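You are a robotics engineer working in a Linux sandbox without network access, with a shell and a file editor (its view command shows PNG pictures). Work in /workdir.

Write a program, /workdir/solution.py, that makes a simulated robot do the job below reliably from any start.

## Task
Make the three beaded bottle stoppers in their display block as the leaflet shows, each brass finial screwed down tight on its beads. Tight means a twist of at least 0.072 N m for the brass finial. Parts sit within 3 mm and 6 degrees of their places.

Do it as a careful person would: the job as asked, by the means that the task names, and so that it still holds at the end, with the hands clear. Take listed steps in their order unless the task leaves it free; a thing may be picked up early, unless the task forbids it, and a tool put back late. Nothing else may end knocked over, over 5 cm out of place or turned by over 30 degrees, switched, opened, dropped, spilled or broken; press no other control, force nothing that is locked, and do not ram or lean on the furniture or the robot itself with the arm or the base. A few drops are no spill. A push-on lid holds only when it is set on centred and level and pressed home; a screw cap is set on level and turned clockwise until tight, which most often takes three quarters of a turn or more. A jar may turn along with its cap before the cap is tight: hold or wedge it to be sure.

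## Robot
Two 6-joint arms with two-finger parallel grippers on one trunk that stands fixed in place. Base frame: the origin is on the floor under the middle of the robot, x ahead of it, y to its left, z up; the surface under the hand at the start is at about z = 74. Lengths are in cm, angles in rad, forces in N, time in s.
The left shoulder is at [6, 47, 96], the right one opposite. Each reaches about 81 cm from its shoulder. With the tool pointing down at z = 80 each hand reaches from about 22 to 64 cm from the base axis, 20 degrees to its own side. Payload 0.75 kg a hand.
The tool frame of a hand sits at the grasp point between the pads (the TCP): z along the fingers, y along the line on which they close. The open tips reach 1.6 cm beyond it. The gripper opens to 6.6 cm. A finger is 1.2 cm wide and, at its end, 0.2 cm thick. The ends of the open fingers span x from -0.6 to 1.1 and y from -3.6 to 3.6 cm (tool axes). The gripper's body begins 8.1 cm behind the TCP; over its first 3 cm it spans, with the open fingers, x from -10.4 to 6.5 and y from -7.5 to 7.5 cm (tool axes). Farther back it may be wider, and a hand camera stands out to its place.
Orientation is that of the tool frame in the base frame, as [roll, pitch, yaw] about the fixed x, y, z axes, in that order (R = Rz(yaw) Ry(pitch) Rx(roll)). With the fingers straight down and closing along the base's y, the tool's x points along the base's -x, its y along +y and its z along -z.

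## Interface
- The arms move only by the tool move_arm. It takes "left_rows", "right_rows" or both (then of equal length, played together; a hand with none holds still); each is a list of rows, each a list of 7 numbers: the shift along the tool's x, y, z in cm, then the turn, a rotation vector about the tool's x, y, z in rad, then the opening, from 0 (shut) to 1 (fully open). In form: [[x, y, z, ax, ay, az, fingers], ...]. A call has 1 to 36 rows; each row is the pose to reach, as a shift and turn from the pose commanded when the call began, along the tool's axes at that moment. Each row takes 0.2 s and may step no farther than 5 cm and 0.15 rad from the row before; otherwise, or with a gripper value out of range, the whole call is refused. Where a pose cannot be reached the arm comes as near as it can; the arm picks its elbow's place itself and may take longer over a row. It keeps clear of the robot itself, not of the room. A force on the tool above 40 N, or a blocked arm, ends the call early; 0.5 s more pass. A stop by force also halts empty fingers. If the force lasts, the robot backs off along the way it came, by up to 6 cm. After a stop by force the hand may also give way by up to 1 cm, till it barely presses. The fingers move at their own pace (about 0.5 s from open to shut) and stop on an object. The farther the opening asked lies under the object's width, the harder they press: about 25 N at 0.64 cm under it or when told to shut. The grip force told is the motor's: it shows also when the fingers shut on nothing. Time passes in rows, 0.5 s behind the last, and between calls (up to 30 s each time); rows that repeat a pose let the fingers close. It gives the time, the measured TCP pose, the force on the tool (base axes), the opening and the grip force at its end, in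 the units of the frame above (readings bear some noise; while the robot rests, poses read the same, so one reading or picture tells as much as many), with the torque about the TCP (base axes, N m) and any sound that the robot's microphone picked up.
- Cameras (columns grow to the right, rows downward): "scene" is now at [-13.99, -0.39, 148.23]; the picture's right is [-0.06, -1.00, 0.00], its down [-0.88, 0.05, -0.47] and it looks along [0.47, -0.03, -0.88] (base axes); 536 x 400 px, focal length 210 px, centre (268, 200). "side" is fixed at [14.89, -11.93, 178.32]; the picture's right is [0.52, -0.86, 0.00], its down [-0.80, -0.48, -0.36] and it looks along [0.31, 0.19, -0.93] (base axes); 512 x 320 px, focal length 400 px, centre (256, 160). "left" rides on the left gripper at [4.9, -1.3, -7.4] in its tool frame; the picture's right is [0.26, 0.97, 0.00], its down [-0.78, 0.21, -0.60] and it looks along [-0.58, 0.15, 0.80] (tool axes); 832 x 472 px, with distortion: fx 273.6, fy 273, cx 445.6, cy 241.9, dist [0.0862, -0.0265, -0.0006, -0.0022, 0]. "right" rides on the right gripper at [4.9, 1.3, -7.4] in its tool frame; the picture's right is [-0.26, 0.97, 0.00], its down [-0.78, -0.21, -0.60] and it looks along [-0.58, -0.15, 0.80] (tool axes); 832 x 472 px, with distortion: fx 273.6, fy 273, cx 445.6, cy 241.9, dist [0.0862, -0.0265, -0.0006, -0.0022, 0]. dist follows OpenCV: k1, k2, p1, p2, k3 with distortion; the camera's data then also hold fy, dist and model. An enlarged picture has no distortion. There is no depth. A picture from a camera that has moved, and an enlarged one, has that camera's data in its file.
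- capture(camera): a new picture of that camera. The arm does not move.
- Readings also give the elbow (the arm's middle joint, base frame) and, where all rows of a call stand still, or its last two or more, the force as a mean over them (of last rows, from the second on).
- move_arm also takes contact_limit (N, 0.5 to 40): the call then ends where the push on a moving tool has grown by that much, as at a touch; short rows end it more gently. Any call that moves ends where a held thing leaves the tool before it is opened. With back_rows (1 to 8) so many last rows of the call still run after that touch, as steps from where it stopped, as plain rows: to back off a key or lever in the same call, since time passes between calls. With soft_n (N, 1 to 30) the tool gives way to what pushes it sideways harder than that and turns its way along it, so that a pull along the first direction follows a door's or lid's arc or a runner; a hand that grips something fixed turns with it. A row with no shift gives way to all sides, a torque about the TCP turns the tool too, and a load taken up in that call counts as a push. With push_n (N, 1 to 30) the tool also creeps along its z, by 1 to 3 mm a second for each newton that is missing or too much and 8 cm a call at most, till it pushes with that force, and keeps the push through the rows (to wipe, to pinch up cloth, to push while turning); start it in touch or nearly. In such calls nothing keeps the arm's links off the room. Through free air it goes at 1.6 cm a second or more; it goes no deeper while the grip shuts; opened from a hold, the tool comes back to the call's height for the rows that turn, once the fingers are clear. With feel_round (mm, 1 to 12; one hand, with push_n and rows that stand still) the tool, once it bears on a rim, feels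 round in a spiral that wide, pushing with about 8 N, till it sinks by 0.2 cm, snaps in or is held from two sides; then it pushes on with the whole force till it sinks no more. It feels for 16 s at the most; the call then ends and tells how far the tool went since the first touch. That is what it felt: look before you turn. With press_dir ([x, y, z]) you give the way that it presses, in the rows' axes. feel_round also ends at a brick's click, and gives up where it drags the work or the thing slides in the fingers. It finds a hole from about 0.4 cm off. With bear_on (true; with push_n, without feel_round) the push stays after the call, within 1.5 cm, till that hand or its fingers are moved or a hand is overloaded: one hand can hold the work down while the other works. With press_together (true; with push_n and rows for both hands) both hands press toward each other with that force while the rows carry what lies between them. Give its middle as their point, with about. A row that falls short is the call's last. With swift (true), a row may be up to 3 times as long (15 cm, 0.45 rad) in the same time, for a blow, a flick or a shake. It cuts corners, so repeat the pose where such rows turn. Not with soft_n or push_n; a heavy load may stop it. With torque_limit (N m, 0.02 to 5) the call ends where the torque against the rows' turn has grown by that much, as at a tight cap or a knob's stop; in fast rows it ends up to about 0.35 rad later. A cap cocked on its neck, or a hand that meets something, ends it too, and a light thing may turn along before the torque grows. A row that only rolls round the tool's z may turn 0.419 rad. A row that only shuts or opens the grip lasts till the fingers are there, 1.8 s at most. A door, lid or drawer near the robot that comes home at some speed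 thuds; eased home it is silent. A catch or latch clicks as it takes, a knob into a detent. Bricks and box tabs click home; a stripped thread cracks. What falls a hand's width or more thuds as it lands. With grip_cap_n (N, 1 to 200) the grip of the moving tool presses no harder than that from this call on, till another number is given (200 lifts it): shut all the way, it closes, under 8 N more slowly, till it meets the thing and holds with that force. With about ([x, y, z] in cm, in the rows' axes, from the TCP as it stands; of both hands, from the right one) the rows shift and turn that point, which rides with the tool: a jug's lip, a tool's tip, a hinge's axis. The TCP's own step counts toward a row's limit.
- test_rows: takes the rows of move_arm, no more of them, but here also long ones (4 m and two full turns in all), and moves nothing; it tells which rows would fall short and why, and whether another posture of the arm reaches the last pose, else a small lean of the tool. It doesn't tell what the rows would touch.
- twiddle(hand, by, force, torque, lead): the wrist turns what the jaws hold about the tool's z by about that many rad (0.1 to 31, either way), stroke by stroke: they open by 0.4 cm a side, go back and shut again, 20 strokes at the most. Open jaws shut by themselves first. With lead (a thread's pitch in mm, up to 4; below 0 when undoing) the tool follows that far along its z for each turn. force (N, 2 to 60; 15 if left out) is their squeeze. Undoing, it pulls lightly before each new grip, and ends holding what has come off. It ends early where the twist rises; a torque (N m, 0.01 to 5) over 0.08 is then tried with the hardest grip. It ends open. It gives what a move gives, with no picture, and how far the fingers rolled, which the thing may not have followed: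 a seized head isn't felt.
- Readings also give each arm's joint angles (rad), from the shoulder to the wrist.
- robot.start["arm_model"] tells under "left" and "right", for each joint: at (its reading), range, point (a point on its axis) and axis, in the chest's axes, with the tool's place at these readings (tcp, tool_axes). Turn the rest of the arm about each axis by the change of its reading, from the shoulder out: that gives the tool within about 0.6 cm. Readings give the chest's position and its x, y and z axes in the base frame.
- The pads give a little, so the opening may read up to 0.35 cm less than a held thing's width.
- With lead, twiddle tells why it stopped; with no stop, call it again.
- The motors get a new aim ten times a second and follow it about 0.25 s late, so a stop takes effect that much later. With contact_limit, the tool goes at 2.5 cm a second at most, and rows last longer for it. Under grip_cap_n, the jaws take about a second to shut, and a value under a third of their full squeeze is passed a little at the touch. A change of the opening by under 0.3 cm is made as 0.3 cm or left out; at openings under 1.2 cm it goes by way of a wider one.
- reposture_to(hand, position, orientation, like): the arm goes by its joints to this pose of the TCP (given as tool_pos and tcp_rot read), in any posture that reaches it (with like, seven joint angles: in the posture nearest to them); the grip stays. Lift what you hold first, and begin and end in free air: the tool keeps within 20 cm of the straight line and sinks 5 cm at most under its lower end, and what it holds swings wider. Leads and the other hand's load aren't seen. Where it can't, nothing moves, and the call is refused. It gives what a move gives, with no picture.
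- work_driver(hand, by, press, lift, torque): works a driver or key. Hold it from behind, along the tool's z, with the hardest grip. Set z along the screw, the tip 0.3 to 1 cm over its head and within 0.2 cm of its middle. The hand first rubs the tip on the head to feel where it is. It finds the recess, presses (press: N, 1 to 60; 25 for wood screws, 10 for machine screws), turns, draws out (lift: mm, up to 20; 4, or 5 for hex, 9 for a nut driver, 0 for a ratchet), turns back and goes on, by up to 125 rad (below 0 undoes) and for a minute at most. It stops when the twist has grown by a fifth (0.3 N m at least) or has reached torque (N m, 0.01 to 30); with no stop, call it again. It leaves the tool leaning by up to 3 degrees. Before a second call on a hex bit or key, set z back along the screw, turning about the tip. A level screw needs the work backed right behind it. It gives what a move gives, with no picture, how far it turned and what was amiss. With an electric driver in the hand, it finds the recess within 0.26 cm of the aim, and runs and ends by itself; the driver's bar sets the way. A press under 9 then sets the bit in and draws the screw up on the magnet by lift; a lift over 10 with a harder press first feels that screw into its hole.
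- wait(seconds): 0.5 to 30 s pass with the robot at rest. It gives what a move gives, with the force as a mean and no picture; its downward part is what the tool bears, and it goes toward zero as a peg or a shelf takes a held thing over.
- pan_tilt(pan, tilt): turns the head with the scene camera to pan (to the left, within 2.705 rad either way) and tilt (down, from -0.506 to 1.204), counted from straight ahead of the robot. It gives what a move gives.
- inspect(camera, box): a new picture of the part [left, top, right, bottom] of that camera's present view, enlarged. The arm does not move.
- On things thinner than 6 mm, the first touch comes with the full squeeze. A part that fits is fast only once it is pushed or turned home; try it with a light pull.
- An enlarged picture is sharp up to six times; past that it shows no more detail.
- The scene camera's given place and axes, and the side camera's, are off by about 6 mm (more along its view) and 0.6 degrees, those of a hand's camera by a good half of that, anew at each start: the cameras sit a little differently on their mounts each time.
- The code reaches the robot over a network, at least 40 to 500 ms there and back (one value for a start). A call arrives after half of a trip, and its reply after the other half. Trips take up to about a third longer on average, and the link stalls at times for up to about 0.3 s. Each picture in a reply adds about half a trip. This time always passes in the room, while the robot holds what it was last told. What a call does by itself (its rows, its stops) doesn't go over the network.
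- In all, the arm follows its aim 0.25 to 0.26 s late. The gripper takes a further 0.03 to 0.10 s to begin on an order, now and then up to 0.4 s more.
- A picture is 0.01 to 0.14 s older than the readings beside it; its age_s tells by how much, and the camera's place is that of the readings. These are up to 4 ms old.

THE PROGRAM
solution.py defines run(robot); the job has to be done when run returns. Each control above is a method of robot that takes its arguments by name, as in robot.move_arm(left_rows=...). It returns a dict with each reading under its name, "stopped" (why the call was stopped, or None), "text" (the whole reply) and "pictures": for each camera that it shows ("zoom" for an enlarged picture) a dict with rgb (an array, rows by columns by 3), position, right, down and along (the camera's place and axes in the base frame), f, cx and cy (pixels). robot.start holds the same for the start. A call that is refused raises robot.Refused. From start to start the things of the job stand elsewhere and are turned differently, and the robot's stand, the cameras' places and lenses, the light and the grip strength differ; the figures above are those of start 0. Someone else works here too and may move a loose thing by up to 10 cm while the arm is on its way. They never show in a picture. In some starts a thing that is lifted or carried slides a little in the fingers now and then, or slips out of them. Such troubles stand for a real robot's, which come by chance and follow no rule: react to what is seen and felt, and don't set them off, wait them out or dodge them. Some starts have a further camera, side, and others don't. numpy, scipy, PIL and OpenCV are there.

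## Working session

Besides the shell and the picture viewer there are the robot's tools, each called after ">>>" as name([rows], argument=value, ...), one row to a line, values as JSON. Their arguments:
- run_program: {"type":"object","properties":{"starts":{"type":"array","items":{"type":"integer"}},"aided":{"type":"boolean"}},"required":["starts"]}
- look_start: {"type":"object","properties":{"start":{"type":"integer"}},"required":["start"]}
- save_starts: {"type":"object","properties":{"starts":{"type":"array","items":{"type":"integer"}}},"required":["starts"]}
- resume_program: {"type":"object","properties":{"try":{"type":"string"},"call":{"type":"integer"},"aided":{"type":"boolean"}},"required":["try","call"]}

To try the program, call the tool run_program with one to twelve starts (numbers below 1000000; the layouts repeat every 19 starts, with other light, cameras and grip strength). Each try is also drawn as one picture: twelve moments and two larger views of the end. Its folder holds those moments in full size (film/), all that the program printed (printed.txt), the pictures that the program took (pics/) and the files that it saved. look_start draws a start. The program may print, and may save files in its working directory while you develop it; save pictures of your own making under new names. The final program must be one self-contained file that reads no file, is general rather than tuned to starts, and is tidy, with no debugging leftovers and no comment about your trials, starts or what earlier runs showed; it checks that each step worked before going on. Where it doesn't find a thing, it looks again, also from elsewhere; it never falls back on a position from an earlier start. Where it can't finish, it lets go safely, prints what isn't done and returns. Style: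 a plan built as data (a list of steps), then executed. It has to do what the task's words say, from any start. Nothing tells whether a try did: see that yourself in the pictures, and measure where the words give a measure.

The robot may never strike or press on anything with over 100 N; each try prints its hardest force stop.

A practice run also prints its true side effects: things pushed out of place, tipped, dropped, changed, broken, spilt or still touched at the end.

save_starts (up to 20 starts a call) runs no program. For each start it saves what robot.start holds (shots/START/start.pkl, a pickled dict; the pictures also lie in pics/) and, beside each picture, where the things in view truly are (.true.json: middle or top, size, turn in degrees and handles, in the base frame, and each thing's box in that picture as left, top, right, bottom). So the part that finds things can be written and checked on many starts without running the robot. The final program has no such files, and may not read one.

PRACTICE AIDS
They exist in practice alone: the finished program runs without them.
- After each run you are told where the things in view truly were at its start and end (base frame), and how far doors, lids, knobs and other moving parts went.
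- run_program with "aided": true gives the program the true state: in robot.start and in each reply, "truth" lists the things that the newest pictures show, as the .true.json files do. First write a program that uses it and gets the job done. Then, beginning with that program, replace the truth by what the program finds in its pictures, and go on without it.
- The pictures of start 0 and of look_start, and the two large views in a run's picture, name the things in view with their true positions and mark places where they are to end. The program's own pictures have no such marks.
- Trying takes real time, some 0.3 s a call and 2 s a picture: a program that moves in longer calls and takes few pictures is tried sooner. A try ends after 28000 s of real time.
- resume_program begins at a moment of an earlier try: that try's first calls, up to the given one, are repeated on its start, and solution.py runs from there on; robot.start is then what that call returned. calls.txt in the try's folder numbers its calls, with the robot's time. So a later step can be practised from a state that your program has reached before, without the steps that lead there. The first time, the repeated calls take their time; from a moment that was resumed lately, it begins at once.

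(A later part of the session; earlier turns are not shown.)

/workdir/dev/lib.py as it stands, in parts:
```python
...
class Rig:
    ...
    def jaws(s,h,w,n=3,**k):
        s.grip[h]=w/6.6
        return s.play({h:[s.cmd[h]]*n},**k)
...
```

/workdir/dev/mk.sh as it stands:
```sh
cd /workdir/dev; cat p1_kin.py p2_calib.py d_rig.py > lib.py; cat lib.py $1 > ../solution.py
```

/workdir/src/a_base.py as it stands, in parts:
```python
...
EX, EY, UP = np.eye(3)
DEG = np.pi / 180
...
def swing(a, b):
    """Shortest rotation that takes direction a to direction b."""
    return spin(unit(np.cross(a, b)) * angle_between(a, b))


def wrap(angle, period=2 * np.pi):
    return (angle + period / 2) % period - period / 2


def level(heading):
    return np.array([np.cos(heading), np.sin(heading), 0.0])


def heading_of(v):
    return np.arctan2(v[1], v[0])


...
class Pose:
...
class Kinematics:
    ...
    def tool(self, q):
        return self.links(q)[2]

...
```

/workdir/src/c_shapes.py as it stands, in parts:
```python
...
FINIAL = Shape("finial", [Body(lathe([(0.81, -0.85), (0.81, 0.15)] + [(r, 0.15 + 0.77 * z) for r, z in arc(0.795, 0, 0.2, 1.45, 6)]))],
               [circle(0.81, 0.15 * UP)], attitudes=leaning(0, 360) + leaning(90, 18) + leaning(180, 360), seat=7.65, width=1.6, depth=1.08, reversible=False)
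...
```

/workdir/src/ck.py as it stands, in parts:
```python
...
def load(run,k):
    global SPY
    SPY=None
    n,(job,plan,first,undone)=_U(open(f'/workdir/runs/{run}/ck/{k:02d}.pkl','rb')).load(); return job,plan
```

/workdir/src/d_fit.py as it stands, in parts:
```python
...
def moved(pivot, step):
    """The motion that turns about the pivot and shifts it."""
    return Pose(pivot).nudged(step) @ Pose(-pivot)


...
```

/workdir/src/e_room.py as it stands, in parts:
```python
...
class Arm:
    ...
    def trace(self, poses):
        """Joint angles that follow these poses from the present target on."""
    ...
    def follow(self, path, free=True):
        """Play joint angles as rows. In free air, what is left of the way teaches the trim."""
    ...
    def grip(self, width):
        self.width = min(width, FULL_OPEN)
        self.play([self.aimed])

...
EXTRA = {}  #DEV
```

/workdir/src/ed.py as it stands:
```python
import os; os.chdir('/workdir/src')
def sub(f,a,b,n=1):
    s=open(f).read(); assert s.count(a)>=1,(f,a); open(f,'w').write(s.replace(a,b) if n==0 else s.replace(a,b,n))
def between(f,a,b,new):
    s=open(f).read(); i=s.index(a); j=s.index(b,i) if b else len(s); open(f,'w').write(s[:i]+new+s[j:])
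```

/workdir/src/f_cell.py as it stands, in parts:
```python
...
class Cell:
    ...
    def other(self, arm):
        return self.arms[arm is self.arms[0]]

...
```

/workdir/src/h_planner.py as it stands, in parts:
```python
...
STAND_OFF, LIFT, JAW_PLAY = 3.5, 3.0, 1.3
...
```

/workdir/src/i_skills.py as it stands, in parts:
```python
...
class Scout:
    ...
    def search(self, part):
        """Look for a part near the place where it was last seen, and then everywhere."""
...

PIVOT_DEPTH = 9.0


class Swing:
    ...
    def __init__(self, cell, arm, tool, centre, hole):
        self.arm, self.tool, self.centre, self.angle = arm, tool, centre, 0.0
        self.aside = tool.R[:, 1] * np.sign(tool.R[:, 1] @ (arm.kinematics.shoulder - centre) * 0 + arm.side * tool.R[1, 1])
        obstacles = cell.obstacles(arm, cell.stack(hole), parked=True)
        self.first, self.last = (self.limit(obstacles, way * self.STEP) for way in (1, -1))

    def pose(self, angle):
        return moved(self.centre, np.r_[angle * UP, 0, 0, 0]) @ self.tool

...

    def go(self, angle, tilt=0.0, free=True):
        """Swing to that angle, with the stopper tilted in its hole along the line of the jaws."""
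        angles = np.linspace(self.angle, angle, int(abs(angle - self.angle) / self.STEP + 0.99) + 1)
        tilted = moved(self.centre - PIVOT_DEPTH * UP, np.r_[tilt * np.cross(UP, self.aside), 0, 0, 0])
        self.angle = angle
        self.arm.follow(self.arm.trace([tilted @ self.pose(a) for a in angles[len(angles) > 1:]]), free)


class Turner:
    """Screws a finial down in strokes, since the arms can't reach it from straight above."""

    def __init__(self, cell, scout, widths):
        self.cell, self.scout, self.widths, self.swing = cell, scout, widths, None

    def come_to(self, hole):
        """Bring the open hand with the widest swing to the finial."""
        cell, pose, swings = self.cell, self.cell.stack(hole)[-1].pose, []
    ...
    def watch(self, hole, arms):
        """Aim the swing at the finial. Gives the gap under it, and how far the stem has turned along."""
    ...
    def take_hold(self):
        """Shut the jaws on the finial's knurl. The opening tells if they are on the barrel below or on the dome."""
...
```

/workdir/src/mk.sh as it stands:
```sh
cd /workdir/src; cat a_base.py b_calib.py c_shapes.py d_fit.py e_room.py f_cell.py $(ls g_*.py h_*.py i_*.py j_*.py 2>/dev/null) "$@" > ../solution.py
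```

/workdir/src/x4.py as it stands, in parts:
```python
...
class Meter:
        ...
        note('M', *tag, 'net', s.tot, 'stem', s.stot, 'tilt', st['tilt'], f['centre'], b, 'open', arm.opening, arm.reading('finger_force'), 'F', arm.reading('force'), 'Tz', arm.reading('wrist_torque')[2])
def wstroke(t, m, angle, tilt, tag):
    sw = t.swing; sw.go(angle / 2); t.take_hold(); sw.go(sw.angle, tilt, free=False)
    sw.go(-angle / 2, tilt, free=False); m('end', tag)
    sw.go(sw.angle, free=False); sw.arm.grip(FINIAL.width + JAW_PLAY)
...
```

```bash
cd /workdir; cat > src/t25.py <<'E'
import pickle,sys,numpy as np,re
from scipy.spatial.transform import Rotation as Ro
np.set_printoptions(precision=2,suppress=True,linewidth=200)
for run in sys.argv[1:]:
    d=pickle.load(open(f'/workdir/runs/{run}/spy.pkl','rb'))
    for l in open(f'/workdir/runs/{run}/log.txt'):
        if ' M end' in l:
            n=int(l.split()[0]); r=d['log'][n-d['offset']][2]
            R=Ro.from_euler('xyz',r['right_tcp_rot']).as_matrix(); T=np.array(r['right_wrist_torque']); F=np.array(r['right_force'])
            r2=d['log'][n-d['offset']+2][2]; R2=Ro.from_euler('xyz',r2['right_tcp_rot']).as_matrix()
            print(n,re.search(r'end (.*) tilt',l).group(1),'Ttool',T@R,'Ftool',F@R,'open:',np.array(r2['right_wrist_torque'])@R2)
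E
python3 src/t25.py 024_start42 026_start42
```

```text
419 0.3 net 14.0 stem 44.0 Ttool [-0.05  0.02 -0.02] Ftool [ 2.39 -3.32 -5.09] open: [ 0.05  0.02 -0.02]
427 0.3 net 16.0 stem 104.0 Ttool [ 0.04  0.05 -0.05] Ftool [ 2.85 -4.25 -3.24] open: [0.02 0.04 0.03]
435 0.5 net 20.0 stem 159.0 Ttool [-0.04 -0.07  0.02] Ftool [ 3.64 -2.82 -2.78] open: [-0.07 -0.06  0.02]
443 0.5 net 20.0 stem 216.0 Ttool [-0.05 -0.08 -0.01] Ftool [ 2.69 -3.9  -2.27] open: [0.06 0.06 0.02]
450 0.5 net 20.0 stem 277.0 Ttool [-0.02  0.06 -0.08] Ftool [ 3.05 -4.2  -3.27] open: [ 0.08  0.04 -0.03]
458 0.7 net 35.0 stem 322.0 Ttool [-0.01  0.01 -0.05] Ftool [ 3.23 -4.24 -3.53] open: [-0.07 -0.    0.02]
466 0.7 net 36.0 stem 374.0 Ttool [ 0.02 -0.07 -0.07] Ftool [ 3.26 -4.17 -1.11] open: [ 0.03  0.03 -0.  ]
473 0.7 net 39.0 stem 429.0 Ttool [ 0.   -0.02 -0.13] Ftool [ 3.12 -4.51 -4.82] open: [ 0.02 -0.04 -0.05]
483 0.7 net 40.0 stem 490.0 Ttool [ 0.03  0.02 -0.09] Ftool [ 5.5  -4.41 -4.77] open: [-0.05  0.01 -0.  ]
490 0.9 net 44.0 stem 536.0 Ttool [-0.03 -0.12 -0.05] Ftool [ 2.43 -4.8  -2.32] open: [0.03 0.06 0.01]
499 0.9 net 45.0 stem 587.0 Ttool [ 0.02 -0.09 -0.03] Ftool [ 3.35 -4.49 -2.72] open: [0.05 0.04 0.02]
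506 0.9 net 44.0 stem 641.0 Ttool [ 0.13  0.09 -0.11] Ftool [ 0.66 -3.83 -2.51] open: [ 0.04  0.07 -0.  ]
513 1.1 net 54.0 stem 687.0 Ttool [-0.   -0.09 -0.08] Ftool [ 3.81 -4.46 -2.8 ] open: [0.03 0.06 0.03]
520 1.1 net 56.0 stem 745.0 Ttool [ 0.03 -0.06 -0.12] Ftool [ 3.89 -5.25 -4.16] open: [ 0.01 -0.01 -0.04]
530 1.1 net 56.0 stem 794.0 Ttool [-0.01 -0.1  -0.12] Ftool [ 2.34 -5.06 -3.18] open: [-0.05 -0.05 -0.02]
538 1.3 net 107.0 stem 795.0 Ttool [-0.02 -0.05 -0.03] Ftool [ 3.9  -4.57 -2.71] open: [ 0.05  0.   -0.  ]
545 1.3 net 107.0 stem 833.0 Ttool [ 0.02  0.05 -0.08] Ftool [ 4.39 -5.34 -5.01] open: [0.01 0.05 0.  ]
552 1.3 net 117.0 stem 870.0 Ttool [-0.03 -0.11 -0.07] Ftool [ 3.64 -5.25 -2.7 ] open: [-0.08  0.01  0.06]
416 (22, 3) net 20.0 stem 22.0 Ttool [-0.1  -0.04  0.08] Ftool [ 4.1  -1.16 -1.87] open: [0.04 0.08 0.03]
424 (22, 3) net 22.0 stem 60.0 Ttool [0.05 0.06 0.01] Ftool [ 1.68 -1.52 -1.47] open: [0.06 0.07 0.02]
430 (22, 5) net 38.0 stem 86.0 Ttool [-0.08 -0.08 -0.01] Ftool [ 2.09 -0.64 -2.46] open: [-0.08 -0.03  0.03]
438 (22, 5) net 41.0 stem 126.0 Ttool [-0.07 -0.1   0.02] Ftool [ 1.88 -1.7  -4.45] open: [-0.07 -0.03  0.01]
445 (22, 7) net 47.0 stem 164.0 Ttool [-0.07 -0.1   0.02] Ftool [ 2.   -0.42 -2.1 ] open: [-0.07 -0.05 -0.  ]
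451 (22, 7) net 51.0 stem 202.0 Ttool [-0.04 -0.1  -0.04] Ftool [ 2.55 -0.58 -3.15] open: [-0.07 -0.07  0.01]
459 (22, 9) net 94.0 stem 207.0 Ttool [-0.05 -0.14 -0.04] Ftool [ 2.18 -1.34 -3.42] open: [-0.05 -0.06  0.02]
465 (22, 9) net 94.0 stem 248.0 Ttool [-0.05 -0.12 -0.01] Ftool [ 1.59 -1.01 -3.99] open: [-0.04 -0.04  0.04]
471 (22, 9) net 94.0 stem 296.0 Ttool [ 0.   -0.03 -0.  ] Ftool [ 2.59 -0.97 -3.09] open: [-0.06 -0.01  0.02]
477 (22, 11) net 94.0 stem 302.0 Ttool [-0.06 -0.05 -0.05] Ftool [ 2.9  -1.13 -4.06] open: [0.01 0.02 0.06]
484 (22, 11) net 129.0 stem 301.0 Ttool [-0.07 -0.12 -0.09] Ftool [ 2.61 -0.04 -5.19] open: [ 0.   -0.01  0.01]
490 (22, 11) net 177.0 stem 303.0 Ttool [-0.03 -0.1  -0.03] Ftool [ 2.29  0.23 -3.19] open: [0.04 0.07 0.02]
496 (22, 11) net 207.0 stem 319.0 Ttool [-0.02 -0.06 -0.02] Ftool [ 2.42 -0.1  -3.08] open: [-0.1  -0.08  0.03]
502 (200, 11) net 207.0 stem 364.0 Ttool [ 0.07  0.06 -0.1 ] Ftool [ 2.7   0.54 -2.09] open: [-0.08 -0.06 -0.02]
508 (200, 11) net 238.0 stem 378.0 Ttool [ 0.02 -0.08 -0.12] Ftool [ 2.34  0.72 -3.3 ] open: [-0.06 -0.03 -0.02]
514 (200, 11) net 238.0 stem 423.0 Ttool [ 0.02 -0.08 -0.08] Ftool [ 3.1   0.97 -3.55] open: [-0.04 -0.05 -0.01]
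523 (200, 13) net 238.0 stem 437.0 Ttool [ 0.05  0.14 -0.02] Ftool [ 4.05  1.2  -8.34] open: [0.04 0.01 0.01]
529 (200, 13) net 275.0 stem 433.0 Ttool [-0.03 -0.06 -0.13] Ftool [ 4.66  0.54 -6.02] open: [-0.09 -0.06  0.02]
535 (200, 13) net 320.0 stem 434.0 Ttool [ 0.01 -0.07 -0.1 ] Ftool [ 3.87  0.67 -6.7 ] open: [ 0.05 -0.01  0.02]
543 (200, 15) net 321.0 stem 470.0 Ttool [-0.06 -0.02 -0.01] Ftool [ 3.52  0.82 -7.44] open: [-0.07 -0.04  0.05]
551 (200, 15) net 322.0 stem 513.0 Ttool [ 0.04 -0.08 -0.08] Ftool [ 3.03  0.96 -6.77] open: [-0.03 -0.06  0.01]
557 (200, 15) net 321.0 stem 556.0 Ttool [-0.04 -0.05 -0.1 ] Ftool [ 4.82  0.85 -7.1 ] open: [-0.   -0.06 -0.04]
```

```bash
cd /workdir/src; python3 - <<'E'
exec(open('/workdir/src/ed.py').read())
between('i_skills.py','    def go(self, angle, tilt=0.0','class Turner','''    def go(self, angle, wedge=0.0, free=True):
        """Swing to that angle with the stopper's top pushed aside, along the line of the jaws. It tilts until it jams."""
        angles = np.linspace(self.angle, angle, int(abs(angle - self.angle) / self.STEP + 0.99) + 1)
        tilt = min(wedge / PIVOT_DEPTH, PLAY_IN_HOLE) * np.cross(UP, self.aside)
        pushed = moved(self.centre, np.r_[tilt, wedge * self.aside])
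        self.angle = angle
        self.arm.follow(self.arm.trace([pushed @ self.pose(a) for a in angles[len(angles) > 1:]]), free)


''')
sub('i_skills.py','PIVOT_DEPTH = 9.0\n','PIVOT_DEPTH, PLAY_IN_HOLE = 9.0, 5 * DEG\n')
between('x4.py','def wstroke',None,'''def wstroke(t, m, angle, wedge, limit=None, hold=True):
    sw = t.swing; sw.go(angle / 2)
    if hold: t.take_hold()
    sw.go(sw.angle, wedge, free=False)
    if limit: EXTRA['torque_limit'] = limit
    try: sw.go(-angle / 2, wedge, free=False)
    except Trouble: sw.angle = wrap(heading_of(sw.arm.pose.R[:, 1]) - heading_of(sw.tool.R[:, 1]))
    EXTRA.pop('torque_limit', 0)
    m('end', (wedge, limit), round(sw.angle / DEG))
    sw.go(sw.angle, free=False); sw.arm.grip(FINIAL.width + JAW_PLAY)
def EXPERIMENT(job):
    t = job.turner; t.come_to(1); m = Meter(job, 1); m('start', t.swing.aside)
    t.widths[FINIAL] = 1.48
    wstroke(t, m, 45 * DEG, 0, .03, False)
    for w, l in [(0, .03), (.4, .03), (.4, .05), (2.0, .05), (2.0, .05), (2.0, .07), (2.0, .07), (2.0, .09), (2.0, .09), (2.0, .11), (2.0, .11), (2.3, .13), (2.3, .13), (2.3, .16), (2.3, .16), (2.6, .2), (2.6, .2), (2.6, .25), (2.6, .3), (2.6, .1), (2.6, .13), (2.6, .16)]:
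        wstroke(t, m, 45 * DEG, w, l)
    t.watch(1, [t.swing.arm, job.cell.other(t.swing.arm)])
''')
E
sh mk.sh spy.py x4.py
```

```text
(no output)
```

>>> resume_program(try="023_start42", call=407, aided=true)

```text
start 42: the program ran to its end; ended at 950 s after 183 calls; force stops 0; side effects: none; picture: runs/027_start42/film.png
truly, at the start (base frame, cm): stopper stem middle [52.1, -23.0, 76.5], turned -90.0 degrees; teal cube bead middle [40.7, 33.7, 76.1], turned -94.0 degrees; white round bead middle [30.8, 39.3, 74.9], turned 24.0 degrees; pink barrel bead middle [32.9, 12.8, 76.1], turned 70.0 degrees; stopper stem middle [52.1, -29.2, 76.5], turned -90.0 degrees; purple cube bead middle [47.6, 10.6, 76.1], turned 60.0 degrees; yellow round bead middle [43.6, 10.6, 76.1], turned -89.0 degrees; teal barrel bead middle [38.9, 7.8, 76.1], turned -10.0 degrees; stopper stem middle [52.1, -35.4, 76.5], turned -90.0 degrees; pink cube bead middle [44.1, 1.9, 76.1], turned -32.0 degrees; blue round bead middle [44.6, 19.5, 76.1], turned 39.0 degrees; white barrel bead middle [25.7, -3.5, 74.9], turned -150.0 degrees; brass finial middle [32.8, -33.4, 76.1], turned -172.0 degrees; brass finial middle [53.0, -39.1, 76.1], turned 180.0 degrees; brass finial middle [34.8, -8.7, 76.1], turned -100.0 degrees; beige project board middle [45.5, -4.0, 75.1], turned -90.0 degrees
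truly, at the end (base frame, cm): stopper stem middle [52.1, -23.0, 76.5], turned -90.0 degrees; teal cube bead middle [40.7, 33.7, 76.1], turned -94.0 degrees; white round bead middle [30.8, 39.3, 74.9], turned 24.0 degrees; pink barrel bead middle [32.9, 12.8, 76.1], turned 70.0 degrees; stopper stem middle [52.0, -4.2, 81.5], turned -55.0 degrees; purple cube bead middle [52.1, -4.2, 81.7], turned 125.0 degrees; yellow round bead middle [52.1, -4.2, 83.5], turned -113.0 degrees; teal barrel bead middle [52.0, -4.2, 85.3], turned -26.0 degrees; stopper stem middle [52.1, -35.4, 76.5], turned -90.0 degrees; pink cube bead middle [44.1, 1.9, 76.1], turned -32.0 degrees; blue round bead middle [44.6, 19.5, 76.1], turned 39.0 degrees; white barrel bead middle [25.7, -3.5, 74.9], turned -150.0 degrees; brass finial middle [52.0, -4.2, 87.0], turned 165.0 degrees; brass finial middle [53.0, -39.1, 76.1], turned 180.0 degrees; brass finial middle [34.8, -8.7, 76.1], turned -100.0 degrees; display block middle [52.0, -4.1, 77.3], turned -90.0 degrees
```

```bash
cd /workdir; grep " M \|!!" runs/027_start42/log.txt | cut -c1-190 | tail -50
```

```text
 411  721.7 M start [ 0.69 -0.73 -0.  ] net 0 stem 0 tilt 0 [51.9, -4.1, 87.1] [[52.0, -4.0, 77.3]] open 2.89 0.0 F [-4.2, -3.0, 0.7] Tz 0.0
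 414  727.2 M end (0, 0.03) -22 net 0.0 stem 0.0 tilt 0 [51.9, -4.1, 87.1] [[52.0, -4.0, 77.3]] open 2.89 0.0 F [-3.1, -3.7, 0.6] Tz 0.0
 421  736.9 M end (0, 0.03) -22 net 1.0 stem 43.0 tilt 1 [51.8, -4.0, 87.1] [[52.0, -4.0, 77.3]] open 1.48 32.8 F [-3.7, -4.9, 0.8] Tz 0.07
 428  747.3 M end (0.4, 0.03) -22 net 8.0 stem 79.0 tilt 2 [52.2, -4.3, 87.1] [[52.0, -4.0, 77.3]] open 1.46 33.2 F [-2.4, -3.7, -0.3] Tz 0.0
 435  757.0 M end (0.4, 0.05) -22 net 11.0 stem 119.0 tilt 2 [52.2, -4.2, 87.1] [[52.0, -4.0, 77.3]] open 1.46 32.8 F [-2.3, -2.3, 0.7] Tz 0.05
 441  765.2    !! stopped: stopped in row 4 (right hand): the torque grew by the amount asked; the commanded pose is now the measured one
 441  765.2 M end (2.0, 0.05) 3 net 33.0 stem 113.0 tilt 4 [52.4, -4.5, 87.2] [[52.0, -4.0, 77.3]] open 1.43 32.9 F [-0.4, 0.2, -2.4] Tz -0.03
 450  775.2    !! stopped: stopped in row 3 (right hand): the torque grew by the amount asked; the commanded pose is now the measured one
 450  775.2 M end (2.0, 0.05) 20 net 40.0 stem 109.0 tilt 4 [52.3, -4.5, 87.1] [[52.0, -4.0, 77.3]] open 1.48 32.7 F [-3.7, -1.7, -1.9] Tz -0.04
 459  785.6    !! stopped: stopped in row 3 (right hand): the torque grew by the amount asked; the commanded pose is now the measured one
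 459  785.6 M end (2.0, 0.07) 8 net 49.0 stem 117.0 tilt 4 [52.4, -4.6, 87.2] [[52.0, -4.0, 77.3]] open 1.48 33.1 F [-2.0, -1.6, -2.7] Tz -0.04
 466  793.2    !! stopped: stopped in row 2 (right hand): the torque grew by the amount asked; the commanded pose is now the measured one
 466  793.2 M end (2.0, 0.07) 22 net 53.0 stem 114.0 tilt 4 [52.4, -4.5, 87.2] [[52.0, -4.0, 77.3]] open 1.43 33.0 F [-3.1, -2.3, -0.5] Tz -0.01
 472  799.8    !! stopped: stopped in row 3 (right hand): the torque grew by the amount asked; the commanded pose is now the measured one
 472  799.8 M end (2.0, 0.09) 17 net 56.0 stem 116.0 tilt 4 [52.3, -4.5, 87.1] [[52.0, -4.0, 77.3]] open 1.43 33.2 F [-3.2, -1.1, -0.4] Tz -0.04
 480  809.6    !! stopped: stopped in row 6 (right hand): the torque grew by the amount asked; the commanded pose is now the measured one
 480  809.6 M end (2.0, 0.09) -8 net 57.0 stem 141.0 tilt 4 [52.5, -4.4, 87.1] [[52.0, -4.0, 77.3]] open 1.43 33.1 F [-0.2, 0.8, 2.7] Tz -0.01
 489  820.1    !! stopped: stopped in row 3 (right hand): the torque grew by the amount asked; the commanded pose is now the measured one
 489  820.1 M end (2.0, 0.11) 20 net 57.0 stem 143.0 tilt 4 [52.3, -4.5, 87.1] [[52.0, -4.0, 77.3]] open 1.48 32.9 F [-5.1, -2.9, -2.0] Tz 0.05
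 498  830.8    !! stopped: stopped in row 5 (right hand): the torque grew by the amount asked; the commanded pose is now the measured one
 498  830.8 M end (2.0, 0.11) 1 net 59.0 stem 162.0 tilt 4 [52.5, -4.4, 87.2] [[52.0, -4.0, 77.3]] open 1.48 32.8 F [0.0, 0.2, -0.3] Tz -0.02
 507  841.1    !! stopped: stopped in row 3 (right hand): the torque grew by the amount asked; the commanded pose is now the measured one
 507  841.1 M end (2.3, 0.13) 9 net 60.0 stem 165.0 tilt 4 [52.3, -4.5, 87.1] [[52.0, -4.0, 77.3]] open 1.43 32.8 F [-2.7, -0.8, -0.5] Tz 0.01
 516  851.6    !! stopped: stopped in row 3 (right hand): the torque grew by the amount asked; the commanded pose is now the measured one
 516  851.6 M end (2.3, 0.13) 8 net 60.0 stem 165.0 tilt 4 [52.4, -4.5, 87.2] [[52.0, -4.0, 77.3]] open 1.43 33.1 F [-0.6, 0.4, 0.3] Tz -0.01
 524  862.3    !! stopped: stopped in row 7 (right hand): the torque grew by the amount asked; the commanded pose is now the measured one
 524  862.3 M end (2.3, 0.16) -16 net 60.0 stem 189.0 tilt 4 [52.5, -4.3, 87.1] [[52.0, -4.0, 77.3]] open 1.43 32.9 F [-0.1, -0.1, 4.7] Tz -0.03
 532  872.8    !! stopped: stopped in row 5 (right hand): the torque grew by the amount asked; the commanded pose is now the measured one
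 532  872.8 M end (2.3, 0.16) 2 net 61.0 stem 210.0 tilt 4 [52.5, -4.4, 87.2] [[52.0, -4.0, 77.3]] open 1.46 33.0 F [0.6, 0.4, 0.2] Tz 0.04
 540  883.7 M end (2.6, 0.2) -22 net 61.0 stem 237.0 tilt 4 [52.6, -4.4, 87.2] [[52.0, -4.0, 77.3]] open 1.43 32.6 F [-7.3, -2.9, 1.3] Tz 0.08
 546  893.0 M end (2.6, 0.2) -22 net 62.0 stem 280.0 tilt 4 [52.5, -4.5, 87.1] [[52.0, -4.1, 77.3]] open 1.43 32.7 F [-4.2, 0.2, -0.1] Tz 0.1
 555  905.4 M end (2.6, 0.25) -22 net 63.0 stem 317.0 tilt 5 [52.6, -4.6, 87.2] [[52.0, -4.1, 77.3]] open 1.48 32.8 F [-8.4, -3.2, 0.8] Tz 0.04
 562  916.2 M end (2.6, 0.3) -22 net 64.0 stem 351.0 tilt 4 [52.5, -4.5, 87.1] [[52.0, -4.1, 77.3]] open 1.48 33.0 F [-7.2, -3.3, 0.3] Tz 0.01
 568  923.7    !! stopped: stopped in row 3 (right hand): the torque grew by the amount asked; the commanded pose is now the measured one
 568  923.7 M end (2.6, 0.1) 21 net 64.0 stem 353.0 tilt 3 [52.3, -4.5, 87.1] [[52.0, -4.1, 77.3]] open 1.51 33.1 F [-3.3, -3.0, -1.5] Tz 0.0
 577  935.1    !! stopped: stopped in row 7 (right hand): the torque grew by the amount asked; the commanded pose is now the measured one
 577  935.1 M end (2.6, 0.13) -17 net 64.0 stem 367.0 tilt 4 [52.6, -4.4, 87.1] [[52.0, -4.1, 77.3]] open 1.43 33.1 F [1.9, 1.8, 3.3] Tz 0.04
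 586  946.9    !! stopped: stopped in row 5 (right hand): the torque grew by the amount asked; the commanded pose is now the measured one
 586  946.9 M end (2.6, 0.16) -1 net 65.0 stem 384.0 tilt 4 [52.5, -4.6, 87.3] [[52.0, -4.1, 77.3]] open 1.48 32.9 F [-0.1, -0.2, -1.8] Tz 0.03
```

```bash
cd /workdir; grep "watch" runs/02[467]_start42/log.txt | cut -c1-120; python3 - <<'E'
import pickle,numpy as np
d=pickle.load(open('/workdir/runs/026_start42/spy.pkl','rb'))
for n in (459,490):
    r=d['log'][n-d['offset']][2]; print([k for k in r]); print(r['text'][:900])
for n in range(452,466):
    r=d['log'][n-d['offset']][2]
    S=[t for t in r['truth'] if abs(t['centre'][0]-52)<1.5 and abs(t['centre'][1]+4)<1.5 and 'block' not in t['name']]
    print(n,r['right_opening'],[(t['centre'],int(t['yaw']),t['tilt']) for t in sorted(S,key=lambda t:t['centre'][2])])
E
```

```text
runs/024_start42/log.txt: 410  719.5    watch gap 0.08 followed -3 [-0.09 -0.01  0.05]  | true [51.9, -4.1, 87.1] yaw -1
runs/024_start42/log.txt: 556  922.3    watch gap 0.07 followed 150 [0.11 0.27 0.05]  | true [52.1, -3.8, 87.0] yaw -12.
runs/026_start42/log.txt: 410  719.5    watch gap 0.08 followed -3 [-0.11 -0.01  0.06]  | true [51.9, -4.1, 87.1] yaw -1
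runs/026_start42/log.txt: 561  938.2    watch gap 0.08 followed 20 [-0.14 -0.    0.1 ]  | true [52.0, -4.0, 87.0] yaw 94
runs/027_start42/log.txt: 410  719.5    watch gap 0.08 followed -3 [-0.1  -0.01  0.05]  | true [51.9, -4.1, 87.1] yaw -1
runs/027_start42/log.txt: 590  949.0    watch gap 0.09 followed 25 [-0.06 -0.11  0.08]  | true [52.0, -4.2, 87.0] yaw 16
['stopped', 'text', 'clock', 'left_tool_pos', 'left_tcp_rot', 'left_force', 'left_wrist_torque', 'left_opening', 'left_finger_force', 'left_joint angles', 'left_elbow', 'right_tool_pos', 'right_tcp_rot', 'right_force', 'right_wrist_torque', 'right_opening', 'right_finger_force', 'right_joint angles', 'right_elbow', "right joints allow a turn about the tool's z of", 'chest position', 'chest axes', 'head pan, tilt', 'truth', 'pictures']
clock: 790.0
left_tool_pos: [30.26, 44.08, 103.67]
left_tcp_rot: [3.126, 0.516, 2.196]
left_force: [0.3, 0.0, 0.4]
left_wrist_torque: [0.02, 0.03, 0.01]
left_opening: 6.6
left_finger_force: 0.1
left_joint angles: [-0.262, -0.56, 0.0, 2.248, 0.496, 1.276, -1.307]
left_elbow: [-4.5, 44.17, 124.6]
right_tool_pos: [52.37, -5.08, 87.98]
right_tcp_rot: [3.063, 0.625, -2.747]
right_force: [-2.8, -2.9, 1.4]
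right_wrist_torque: [0.08, -0.12, 0.05]
right_opening: 1.48
right_finger_force: 19.8
right_joint angles: [0.782, 0.674, 0.0, 1.293, -0.272, 0.578, 0.545]
right_elbow: [22.59, -30.51, 115.69]
right joints allow a turn about the tool's z of: [2.443, -3.491]
chest position: [-0.0, -0.0, 96.01]
chest axes: [[1.0, 0.0, 0.0], [0.0, 1.0, 0.0], [0.0, 0.0, 1.0]]
head pan, tilt: [0.216, 0.81]
['stopped', 'text', 'clock', 'left_tool_pos', 'left_tcp_rot', 'left_force', 'left_wrist_torque', 'left_opening', 'left_finger_force', 'left_joint angles', 'left_elbow', 'right_tool_pos', 'right_tcp_rot', 'right_force', 'right_wrist_torque', 'right_opening', 'right_finger_force', 'right_joint angles', 'right_elbow', "right joints allow a turn about the tool's z of", 'chest position', 'chest axes', 'head pan, tilt', 'truth', 'pictures']
clock: 838.5
left_tool_pos: [30.26, 44.08, 103.67]
left_tcp_rot: [3.126, 0.516, 2.196]
left_force: [-0.6, -0.3, -1.0]
left_wrist_torque: [-0.04, 0.02, 0.0]
left_opening: 6.6
left_finger_force: 0.1
left_joint angles: [-0.262, -0.56, 0.0, 2.248, 0.496, 1.276, -1.307]
left_elbow: [-4.5, 44.17, 124.6]
right_tool_pos: [52.28, -4.95, 87.75]
right_tcp_rot: [3.024, 0.613, -2.765]
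right_force: [-3.4, -1.5, 1.3]
right_wrist_torque: [0.05, -0.09, 0.03]
right_opening: 1.51
right_finger_force: 20.6
right_joint angles: [0.773, 0.677, 0.0, 1.293, -0.211, 0.571, 0.501]
right_elbow: [22.79, -30.59, 115.71]
right joints allow a turn about the tool's z of: [2.443, -3.491]
chest position: [-0.0, -0.0, 96.01]
chest axes: [[1.0, 0.0, 0.0], [0.0, 1.0, 0.0], [0.0, 0.0, 1.0]]
head pan, tilt: [0.216, 0.81]
452 1.46 [([51.9, -4.1, 81.5], 127, 1), ([51.9, -4.0, 81.7], -54, 1), ([51.8, -4.0, 83.5], 69, 1), ([51.9, -4.0, 85.3], 156, 1), ([51.8, -4.0, 87.1], 0, 1)]
453 2.86 [([51.9, -4.1, 81.5], 126, 0), ([51.9, -4.0, 81.7], -54, 0), ([51.9, -4.1, 83.5], 69, 0), ([52.0, -4.0, 85.3], 156, 0), ([51.9, -4.1, 87.0], 0, 0)]
454 2.86 [([51.9, -4.1, 81.5], 126, 0), ([51.9, -4.0, 81.7], -54, 0), ([51.9, -4.1, 83.5], 69, 0), ([52.0, -4.0, 85.3], 156, 0), ([51.9, -4.1, 87.0], 0, 0)]
455 2.86 [([51.9, -4.1, 81.5], 126, 0), ([51.9, -4.0, 81.7], -54, 0), ([51.9, -4.1, 83.5], 69, 0), ([52.0, -4.0, 85.3], 156, 0), ([51.9, -4.1, 87.0], 0, 0)]
456 2.86 [([51.9, -4.1, 81.5], 126, 0), ([51.9, -4.0, 81.7], -54, 0), ([51.9, -4.1, 83.5], 69, 0), ([52.0, -4.0, 85.3], 156, 0), ([51.9, -4.1, 87.0], 0, 0)]
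457 1.48 [([51.9, -4.1, 81.5], 126, 1), ([51.9, -4.0, 81.7], -54, 1), ([51.8, -4.0, 83.5], 69, 1), ([51.9, -4.0, 85.3], 156, 1), ([51.8, -4.0, 87.1], 0, 1)]
458 1.48 [([52.2, -4.3, 81.9], 125, 5), ([52.1, -4.3, 82.1], -55, 5), ([52.3, -4.4, 83.9], 67, 5), ([52.5, -4.5, 85.7], 154, 6), ([52.5, -4.7, 87.4], 0, 6)]
459 1.48 [([52.2, -4.3, 81.8], 123, 5), ([52.1, -4.3, 82.1], -57, 5), ([52.3, -4.4, 83.8], 65, 5), ([52.5, -4.5, 85.6], 152, 5), ([52.5, -4.6, 87.4], -46, 5)]
460 1.46 [([51.8, -4.0, 81.5], 122, 2), ([51.8, -4.0, 81.7], -58, 2), ([51.7, -4.0, 83.5], 64, 2), ([51.7, -4.0, 85.3], 151, 2), ([51.6, -4.0, 87.1], -47, 2)]
461 2.86 [([51.9, -4.1, 81.5], 122, 0), ([51.9, -4.0, 81.7], -58, 0), ([51.9, -4.1, 83.5], 64, 0), ([52.0, -4.1, 85.3], 151, 0), ([51.9, -4.1, 87.0], -47, 0)]
462 2.86 [([51.9, -4.1, 81.5], 122, 0), ([51.9, -4.0, 81.7], -58, 0), ([51.9, -4.1, 83.5], 64, 0), ([52.0, -4.0, 85.3], 151, 0), ([51.9, -4.1, 87.0], -47, 0)]
463 1.46 [([51.9, -4.1, 81.5], 122, 0), ([51.9, -4.0, 81.7], -58, 0), ([51.9, -4.0, 83.5], 64, 0), ([52.0, -4.0, 85.3], 151, 0), ([51.9, -4.1, 87.0], -47, 0)]
464 1.48 [([52.1, -4.2, 81.6], 123, 4), ([52.1, -4.2, 81.8], -57, 4), ([52.2, -4.3, 83.6], 65, 4), ([52.3, -4.4, 85.4], 152, 4), ([52.4, -4.5, 87.1], -46, 4)]
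465 1.51 [([52.1, -4.2, 81.5], 82, 4), ([52.1, -4.2, 81.8], -98, 4), ([52.1, -4.3, 83.6], 24, 4), ([52.3, -4.4, 85.4], 111, 4), ([52.3, -4.5, 87.1], -87, 4)]
```

```bash
cd /workdir/src; python3 - <<'E'
exec(open('/workdir/src/ed.py').read())
between('i_skills.py','    def go(self, angle, wedge=0.0','class Turner','''    def go(self, angle, push=np.zeros(3), free=True):
        """Swing to that angle, aiming beyond the finial by the push, which is in the tool's axes."""
        angles = np.linspace(self.angle, angle, int(abs(angle - self.angle) / self.STEP + 0.99) + 1)
        self.angle = angle
        self.arm.follow(self.arm.trace([self.pose(a) @ Pose(push) for a in angles[len(angles) > 1:]]), free)


''')
sub('i_skills.py','PIVOT_DEPTH, PLAY_IN_HOLE = 9.0, 5 * DEG\n','')
sub('i_skills.py',"""        self.aside = tool.R[:, 1] * np.sign(tool.R[:, 1] @ (arm.kinematics.shoulder - centre) * 0 + arm.side * tool.R[1, 1])\n""",'')
between('x4.py','def EXPERIMENT',None,'''def EXPERIMENT(job):
    t = job.turner; t.come_to(1); m = Meter(job, 1); m('start')
    t.widths[FINIAL] = 1.48
    Z = np.array([0, 0, 1.]); H = t.swing.tool.R.T @ level(heading_of(t.swing.tool.axis))
    for w in [.6 * EY, -.6 * EY, 1 * Z, 1.3 * Z, 1.3 * Z, 1.6 * Z, 1.6 * Z, 1.6 * Z, 2 * Z, 2 * Z, 2 * Z, 2.4 * Z, 2.4 * Z, 2.4 * Z, 1 * H, 1 * H, 1.4 * H, 1.4 * H, 1.4 * H, 1.8 * H, 1.8 * H, 1.8 * H, 3 * Z, 3 * Z]:
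        wstroke(t, m, 45 * DEG, w)
    t.watch(1, [t.swing.arm, job.cell.other(t.swing.arm)])
''')
E
sh mk.sh spy.py x4.py
```

```text
(no output)
```

>>> resume_program(try="023_start42", call=407, aided=true)

```text
start 42: the program ran to its end; ended at 802 s after 65 calls; force stops 0; side effects: none; picture: runs/028_start42/film.png
truly, at the start (base frame, cm): stopper stem middle [52.1, -23.0, 76.5], turned -90.0 degrees; teal cube bead middle [40.7, 33.7, 76.1], turned -94.0 degrees; white round bead middle [30.8, 39.3, 74.9], turned 24.0 degrees; pink barrel bead middle [32.9, 12.8, 76.1], turned 70.0 degrees; stopper stem middle [52.1, -29.2, 76.5], turned -90.0 degrees; purple cube bead middle [47.6, 10.6, 76.1], turned 60.0 degrees; yellow round bead middle [43.6, 10.6, 76.1], turned -89.0 degrees; teal barrel bead middle [38.9, 7.8, 76.1], turned -10.0 degrees; stopper stem middle [52.1, -35.4, 76.5], turned -90.0 degrees; pink cube bead middle [44.1, 1.9, 76.1], turned -32.0 degrees; blue round bead middle [44.6, 19.5, 76.1], turned 39.0 degrees; white barrel bead middle [25.7, -3.5, 74.9], turned -150.0 degrees; brass finial middle [32.8, -33.4, 76.1], turned -172.0 degrees; brass finial middle [53.0, -39.1, 76.1], turned 180.0 degrees; brass finial middle [34.8, -8.7, 76.1], turned -100.0 degrees; beige project board middle [45.5, -4.0, 75.1], turned -90.0 degrees
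truly, at the end (base frame, cm): stopper stem middle [52.1, -23.0, 76.5], turned -90.0 degrees; teal cube bead middle [40.7, 33.7, 76.1], turned -94.0 degrees; white round bead middle [30.8, 39.3, 74.9], turned 24.0 degrees; pink barrel bead middle [32.9, 12.8, 76.1], turned 70.0 degrees; stopper stem middle [52.4, -3.5, 81.5], turned -148.0 degrees; purple cube bead middle [52.4, -3.5, 81.7], turned 31.0 degrees; yellow round bead middle [52.4, -3.5, 83.5], turned 152.0 degrees; teal barrel bead middle [52.4, -3.4, 85.3], turned -121.0 degrees; stopper stem middle [52.1, -35.4, 76.5], turned -90.0 degrees; pink cube bead middle [44.1, 1.9, 76.1], turned -32.0 degrees; blue round bead middle [44.6, 19.5, 76.1], turned 39.0 degrees; white barrel bead middle [25.7, -3.5, 74.9], turned -150.0 degrees; brass finial middle [52.4, -3.5, 87.0], turned 36.0 degrees; brass finial middle [53.0, -39.1, 76.1], turned 180.0 degrees; brass finial middle [34.8, -8.7, 76.1], turned -100.0 degrees; display block middle [52.4, -3.5, 77.3], turned -90.0 degrees
Traceback (most recent call last):
  File "solution.py", line 2043, in run
    if EXPERIMENT: return EXPERIMENT(job)
                          ~~~~~~~~~~^^^^^
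  File "solution.py", line 2086, in EXPERIMENT
    wstroke(t, m, 45 * DEG, w)
    ~~~~~~~^^^^^^^^^^^^^^^^^^^
  File "solution.py", line 2073, in wstroke
    if hold: t.take_hold()
             ~~~~~~~~~~~^^
  File "solution.py", line 1830, in take_hold
    raise Trouble("the jaws find no hold on the finial")
<run_path>.Trouble: the jaws find no hold on the finial
```

```bash
cd /workdir; grep " M \|!!\|watch" runs/028_start42/log.txt | sed 's/array//; s/, None//' | cut -c1-190 | tail -50
```

```text
 410  719.5    watch gap 0.08 followed -3 [-0.11 -0.01  0.06]  | true [51.9, -4.1, 87.1] yaw -105.0 tilt 0 stem [51.9, -4.1, 81.5] yaw -30.0 tilt 0
 411  722.0 M start net 0 stem 0 tilt 0 [51.9, -4.1, 87.1] [[52.0, -4.0, 77.3]] open 2.89 0.0 F [-4.3, -3.2, 0.6] Tz 0.0
 418  731.0 M end (([0. , 0.6, 0. ])) -22 net 13.0 stem 29.0 tilt 2 [52.0, -3.6, 87.1] [[52.0, -4.0, 77.3]] open 1.48 32.6 F [-3.6, -4.3, 2.0] Tz 0.06
 426  741.6 M end (([-0. , -0.6, -0. ])) -22 net 15.0 stem 69.0 tilt 2 [51.9, -4.2, 87.1] [[52.0, -4.0, 77.3]] open 1.46 32.9 F [-3.2, -3.3, -0.5] Tz 0.01
 433  751.2 M end (([0., 0., 1.])) -22 net 53.0 stem 73.0 tilt 4 [52.4, -3.6, 87.1] [[52.0, -4.0, 77.3]] open 1.43 33.2 F [-2.7, -4.4, 5.3] Tz 0.04
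 439  759.6 M end (([0. , 0. , 1.3])) -22 net 55.0 stem 73.0 tilt 4 [52.5, -3.6, 87.1] [[52.0, -4.0, 77.3]] open 1.46 33.3 F [-3.7, -4.1, 6.7] Tz 0.06
 445  768.0 M end (([0. , 0. , 1.3])) -22 net 98.0 stem 71.0 tilt 5 [52.5, -3.4, 87.1] [[52.0, -4.0, 77.3]] open 1.43 32.5 F [-7.8, -7.4, 8.0] Tz 0.05
 451  776.4 M end (([0. , 0. , 1.6])) -22 net 101.0 stem 98.0 tilt 4 [52.7, -3.3, 87.1] [[52.2, -3.8, 77.3]] open 1.48 33.1 F [-6.1, -5.4, 8.0] Tz 0.15
 458  785.9 M end (([0. , 0. , 1.6])) -22 net 101.0 stem 115.0 tilt 3 [52.8, -3.2, 87.1] [[52.4, -3.5, 77.3]] open 1.43 32.5 F [-3.2, -3.2, 7.4] Tz 0.08
```

```bash
cd /workdir; cat > src/t26.py <<'E'
import pickle,numpy as np,sys
from scipy.spatial.transform import Rotation as Ro
np.set_printoptions(precision=2,suppress=True,linewidth=200)
d=pickle.load(open(f'/workdir/runs/{sys.argv[1]}/spy.pkl','rb'))
for n in range(int(sys.argv[2]),int(sys.argv[3])):
    r=d['log'][n-d['offset']][2]; R=Ro.from_euler('xyz',r['right_tcp_rot']).as_matrix()
    S=sorted([t for t in r['truth'] if abs(t['centre'][0]-52)<1.5 and abs(t['centre'][1]+4)<1.5],key=lambda t:t['centre'][2])
    print(n,r['right_tool_pos'],'hd %.0f lean %.0f roll %.0f'%(np.degrees(np.arctan2(R[1,1],R[0,1]))-90,np.degrees(np.arccos(-R[2,2])),np.degrees(np.arcsin(R[2,1]))),r['right_opening'],r['right_force'],np.array(r['right_wrist_torque'])@R,S[0]['centre'][:2],[int(t['yaw']) for t in S[1:]],S[-1]['centre'],S[-1]['tilt'])
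E
python3 src/t26.py 028_start42 428 462
```

```text
428 [51.66, -4.26, 87.67] hd 24 lean 39 roll -5 2.86 [-2.8, -3.7, 0.7] [-0.   -0.03  0.04] [52.0, -4.0] [-98, 82, -156, -69, 171] [52.0, -4.1, 87.0] 0
429 [51.59, -4.44, 87.53] hd 71 lean 38 roll -3 2.86 [-3.8, -4.0, 0.4] [ 0.07 -0.03 -0.04] [52.0, -4.0] [-98, 82, -156, -69, 171] [52.0, -4.1, 87.0] 0
430 [51.52, -4.46, 87.49] hd 71 lean 38 roll -3 2.86 [3.9, 3.1, -2.1] [-0.02  0.    0.04] [52.0, -4.0] [-98, 82, -156, -69, 171] [52.0, -4.1, 87.0] 0
431 [51.5, -4.49, 87.5] hd 71 lean 38 roll -3 1.46 [3.5, 2.1, -0.2] [ 0.09 -0.13  0.  ] [52.0, -4.0] [-98, 81, -156, -69, 171] [51.9, -4.1, 87.1] 1
432 [51.89, -3.94, 87.54] hd 70 lean 39 roll -3 1.43 [-8.0, -6.3, 7.3] [-0.17  0.11  0.09] [52.0, -4.0] [-98, 82, -155, -68, 172] [52.3, -3.5, 87.1] 4
433 [52.24, -4.05, 87.76] hd 25 lean 40 roll -5 1.43 [-2.7, -4.4, 5.3] [-0.02 -0.01 -0.03] [52.0, -4.0] [-103, 76, -163, -76, 129] [52.4, -3.6, 87.1] 4
434 [51.64, -4.38, 87.76] hd 24 lean 39 roll -5 1.43 [4.4, 5.6, -2.2] [-0.08 -0.14  0.01] [52.0, -4.0] [-103, 75, -163, -77, 129] [51.8, -4.0, 87.1] 1
435 [51.34, -4.28, 87.73] hd 24 lean 39 roll -5 2.94 [3.8, 5.1, -0.6] [0.07 0.06 0.02] [52.0, -4.0] [-103, 76, -163, -76, 129] [51.9, -4.0, 87.0] 0
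436 [51.49, -4.4, 87.66] hd 71 lean 38 roll -3 2.94 [-3.0, -2.8, 0.2] [ 0.09 -0.03 -0.  ] [52.0, -4.0] [-103, 76, -163, -76, 129] [51.9, -4.0, 87.0] 0
437 [51.49, -4.32, 87.67] hd 71 lean 38 roll -3 1.43 [-2.6, -3.2, 0.3] [ 0.03  0.07 -0.03] [52.0, -4.0] [-103, 76, -163, -76, 130] [51.8, -3.9, 87.1] 1
438 [52.21, -3.76, 87.65] hd 70 lean 39 roll -3 1.43 [-10.0, -10.9, 10.8] [-0.07 -0.01  0.09] [52.0, -4.0] [-101, 78, -161, -74, 132] [52.5, -3.4, 87.1] 5
439 [52.8, -3.83, 87.88] hd 25 lean 40 roll -5 1.46 [-3.7, -4.1, 6.7] [-0.01 -0.02 -0.07] [52.0, -4.0] [-103, 76, -163, -76, 127] [52.5, -3.6, 87.1] 4
440 [51.91, -4.51, 87.85] hd 24 lean 39 roll -5 1.43 [4.6, 4.2, 0.0] [-0.08 -0.15  0.02] [52.0, -4.0] [-102, 77, -162, -75, 127] [51.6, -4.3, 87.1] 3
441 [51.66, -4.48, 87.74] hd 24 lean 39 roll -5 2.94 [2.7, 3.2, -1.0] [-0.06 -0.05  0.01] [52.0, -4.0] [-102, 76, -162, -76, 127] [51.9, -4.0, 87.0] 0
442 [51.48, -4.43, 87.51] hd 71 lean 38 roll -3 2.94 [-3.1, -2.9, -0.3] [ 0.06 -0.09 -0.04] [52.0, -4.0] [-102, 76, -162, -76, 127] [51.9, -4.0, 87.0] 0
443 [51.51, -4.39, 87.52] hd 71 lean 38 roll -3 1.43 [-3.5, -2.9, -0.3] [0.02 0.01 0.01] [52.0, -4.0] [-102, 76, -162, -76, 127] [51.9, -4.0, 87.1] 1
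444 [52.1, -3.82, 87.52] hd 70 lean 39 roll -3 1.43 [-9.2, -10.0, 8.6] [-0.17  0.04  0.16] [52.0, -4.0] [-101, 78, -161, -74, 128] [52.5, -3.4, 87.1] 5
445 [52.43, -3.83, 87.77] hd 25 lean 40 roll -5 1.43 [-7.8, -7.4, 8.0] [-0.    0.03 -0.07] [52.0, -4.0] [-101, 78, -161, -75, 86] [52.5, -3.4, 87.1] 5
446 [51.7, -4.47, 87.73] hd 24 lean 39 roll -5 1.43 [4.9, 4.3, -2.0] [-0.06 -0.14  0.01] [52.0, -4.0] [-102, 77, -162, -75, 86] [51.9, -4.1, 87.0] 0
447 [51.51, -4.56, 87.58] hd 24 lean 39 roll -5 2.94 [3.7, 3.5, -0.8] [0.05 0.03 0.01] [52.0, -4.0] [-102, 77, -162, -75, 86] [51.9, -4.1, 87.0] 0
448 [51.5, -4.36, 87.61] hd 71 lean 38 roll -3 2.94 [-3.7, -3.4, 0.1] [ 0.11 -0.03 -0.05] [52.0, -4.0] [-102, 77, -162, -75, 86] [51.9, -4.1, 87.0] 0
449 [51.48, -4.34, 87.62] hd 71 lean 38 roll -3 1.43 [-3.0, -3.0, -0.9] [ 0.13 -0.08  0.01] [52.0, -4.0] [-101, 78, -161, -74, 87] [51.8, -4.0, 87.1] 1
450 [52.29, -3.66, 87.58] hd 70 lean 39 roll -3 1.43 [-10.6, -10.6, 13.5] [-0.2   0.07  0.08] [52.0, -4.0] [-101, 78, -161, -74, 87] [52.6, -3.3, 87.1] 5
451 [52.74, -3.66, 87.8] hd 25 lean 40 roll -5 1.48 [-6.1, -5.4, 8.0] [-0.08  0.02 -0.13] [52.2, -3.8] [-128, 51, 172, -101, 56] [52.7, -3.3, 87.1] 4
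452 [51.77, -4.38, 87.8] hd 24 lean 39 roll -5 1.46 [7.2, 6.0, -3.7] [-0.15 -0.14  0.03] [52.2, -3.8] [-132, 47, 168, -105, 52] [51.7, -4.0, 87.1] 3
453 [51.64, -4.51, 87.75] hd 24 lean 39 roll -5 2.86 [3.7, 5.0, -2.2] [-0.05 -0.07 -0.  ] [52.2, -3.8] [-131, 47, 169, -105, 52] [52.2, -3.8, 87.0] 0
454 [51.58, -4.56, 87.59] hd 71 lean 38 roll -3 2.86 [-4.5, -2.9, 0.7] [ 0.06 -0.01 -0.  ] [52.2, -3.8] [-131, 47, 169, -105, 52] [52.2, -3.8, 87.0] 0
455 [51.51, -4.5, 87.58] hd 71 lean 38 roll -3 2.86 [3.1, 2.4, -1.2] [ 0.03 -0.02  0.02] [52.2, -3.8] [-131, 47, 169, -105, 52] [52.2, -3.8, 87.0] 0
456 [51.56, -4.46, 87.6] hd 71 lean 38 roll -3 1.46 [2.4, 1.4, 0.0] [ 0.07 -0.09  0.  ] [52.2, -3.8] [-132, 47, 168, -105, 52] [52.1, -3.7, 87.1] 1
457 [52.46, -3.66, 87.6] hd 70 lean 39 roll -4 1.46 [-9.3, -9.8, 10.2] [-0.19  0.05 -0.02] [52.4, -3.5] [-132, 46, 167, -106, 51] [52.9, -2.9, 87.1] 5
458 [52.65, -3.54, 87.8] hd 25 lean 41 roll -5 1.43 [-3.2, -3.2, 7.4] [-0.09 -0.1  -0.02] [52.4, -3.5] [-145, 34, 155, -118, 39] [52.8, -3.2, 87.1] 3
459 [51.61, -4.31, 87.87] hd 24 lean 39 roll -5 1.43 [6.9, 7.6, -2.1] [ 0.05 -0.09  0.15] [52.4, -3.5] [-144, 35, 156, -117, 40] [51.8, -3.9, 87.1] 5
460 [51.42, -4.37, 87.73] hd 24 lean 39 roll -5 2.94 [3.5, 4.8, -1.7] [-0.03 -0.05  0.  ] [52.4, -3.5] [-149, 30, 151, -122, 35] [52.4, -3.5, 87.0] 0
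461 [51.41, -4.2, 87.7] hd 71 lean 38 roll -3 2.94 [-4.1, -2.7, 0.7] [ 0.07 -0.06 -0.03] [52.4, -3.5] [-149, 30, 151, -122, 35] [52.4, -3.5, 87.0] 0
```

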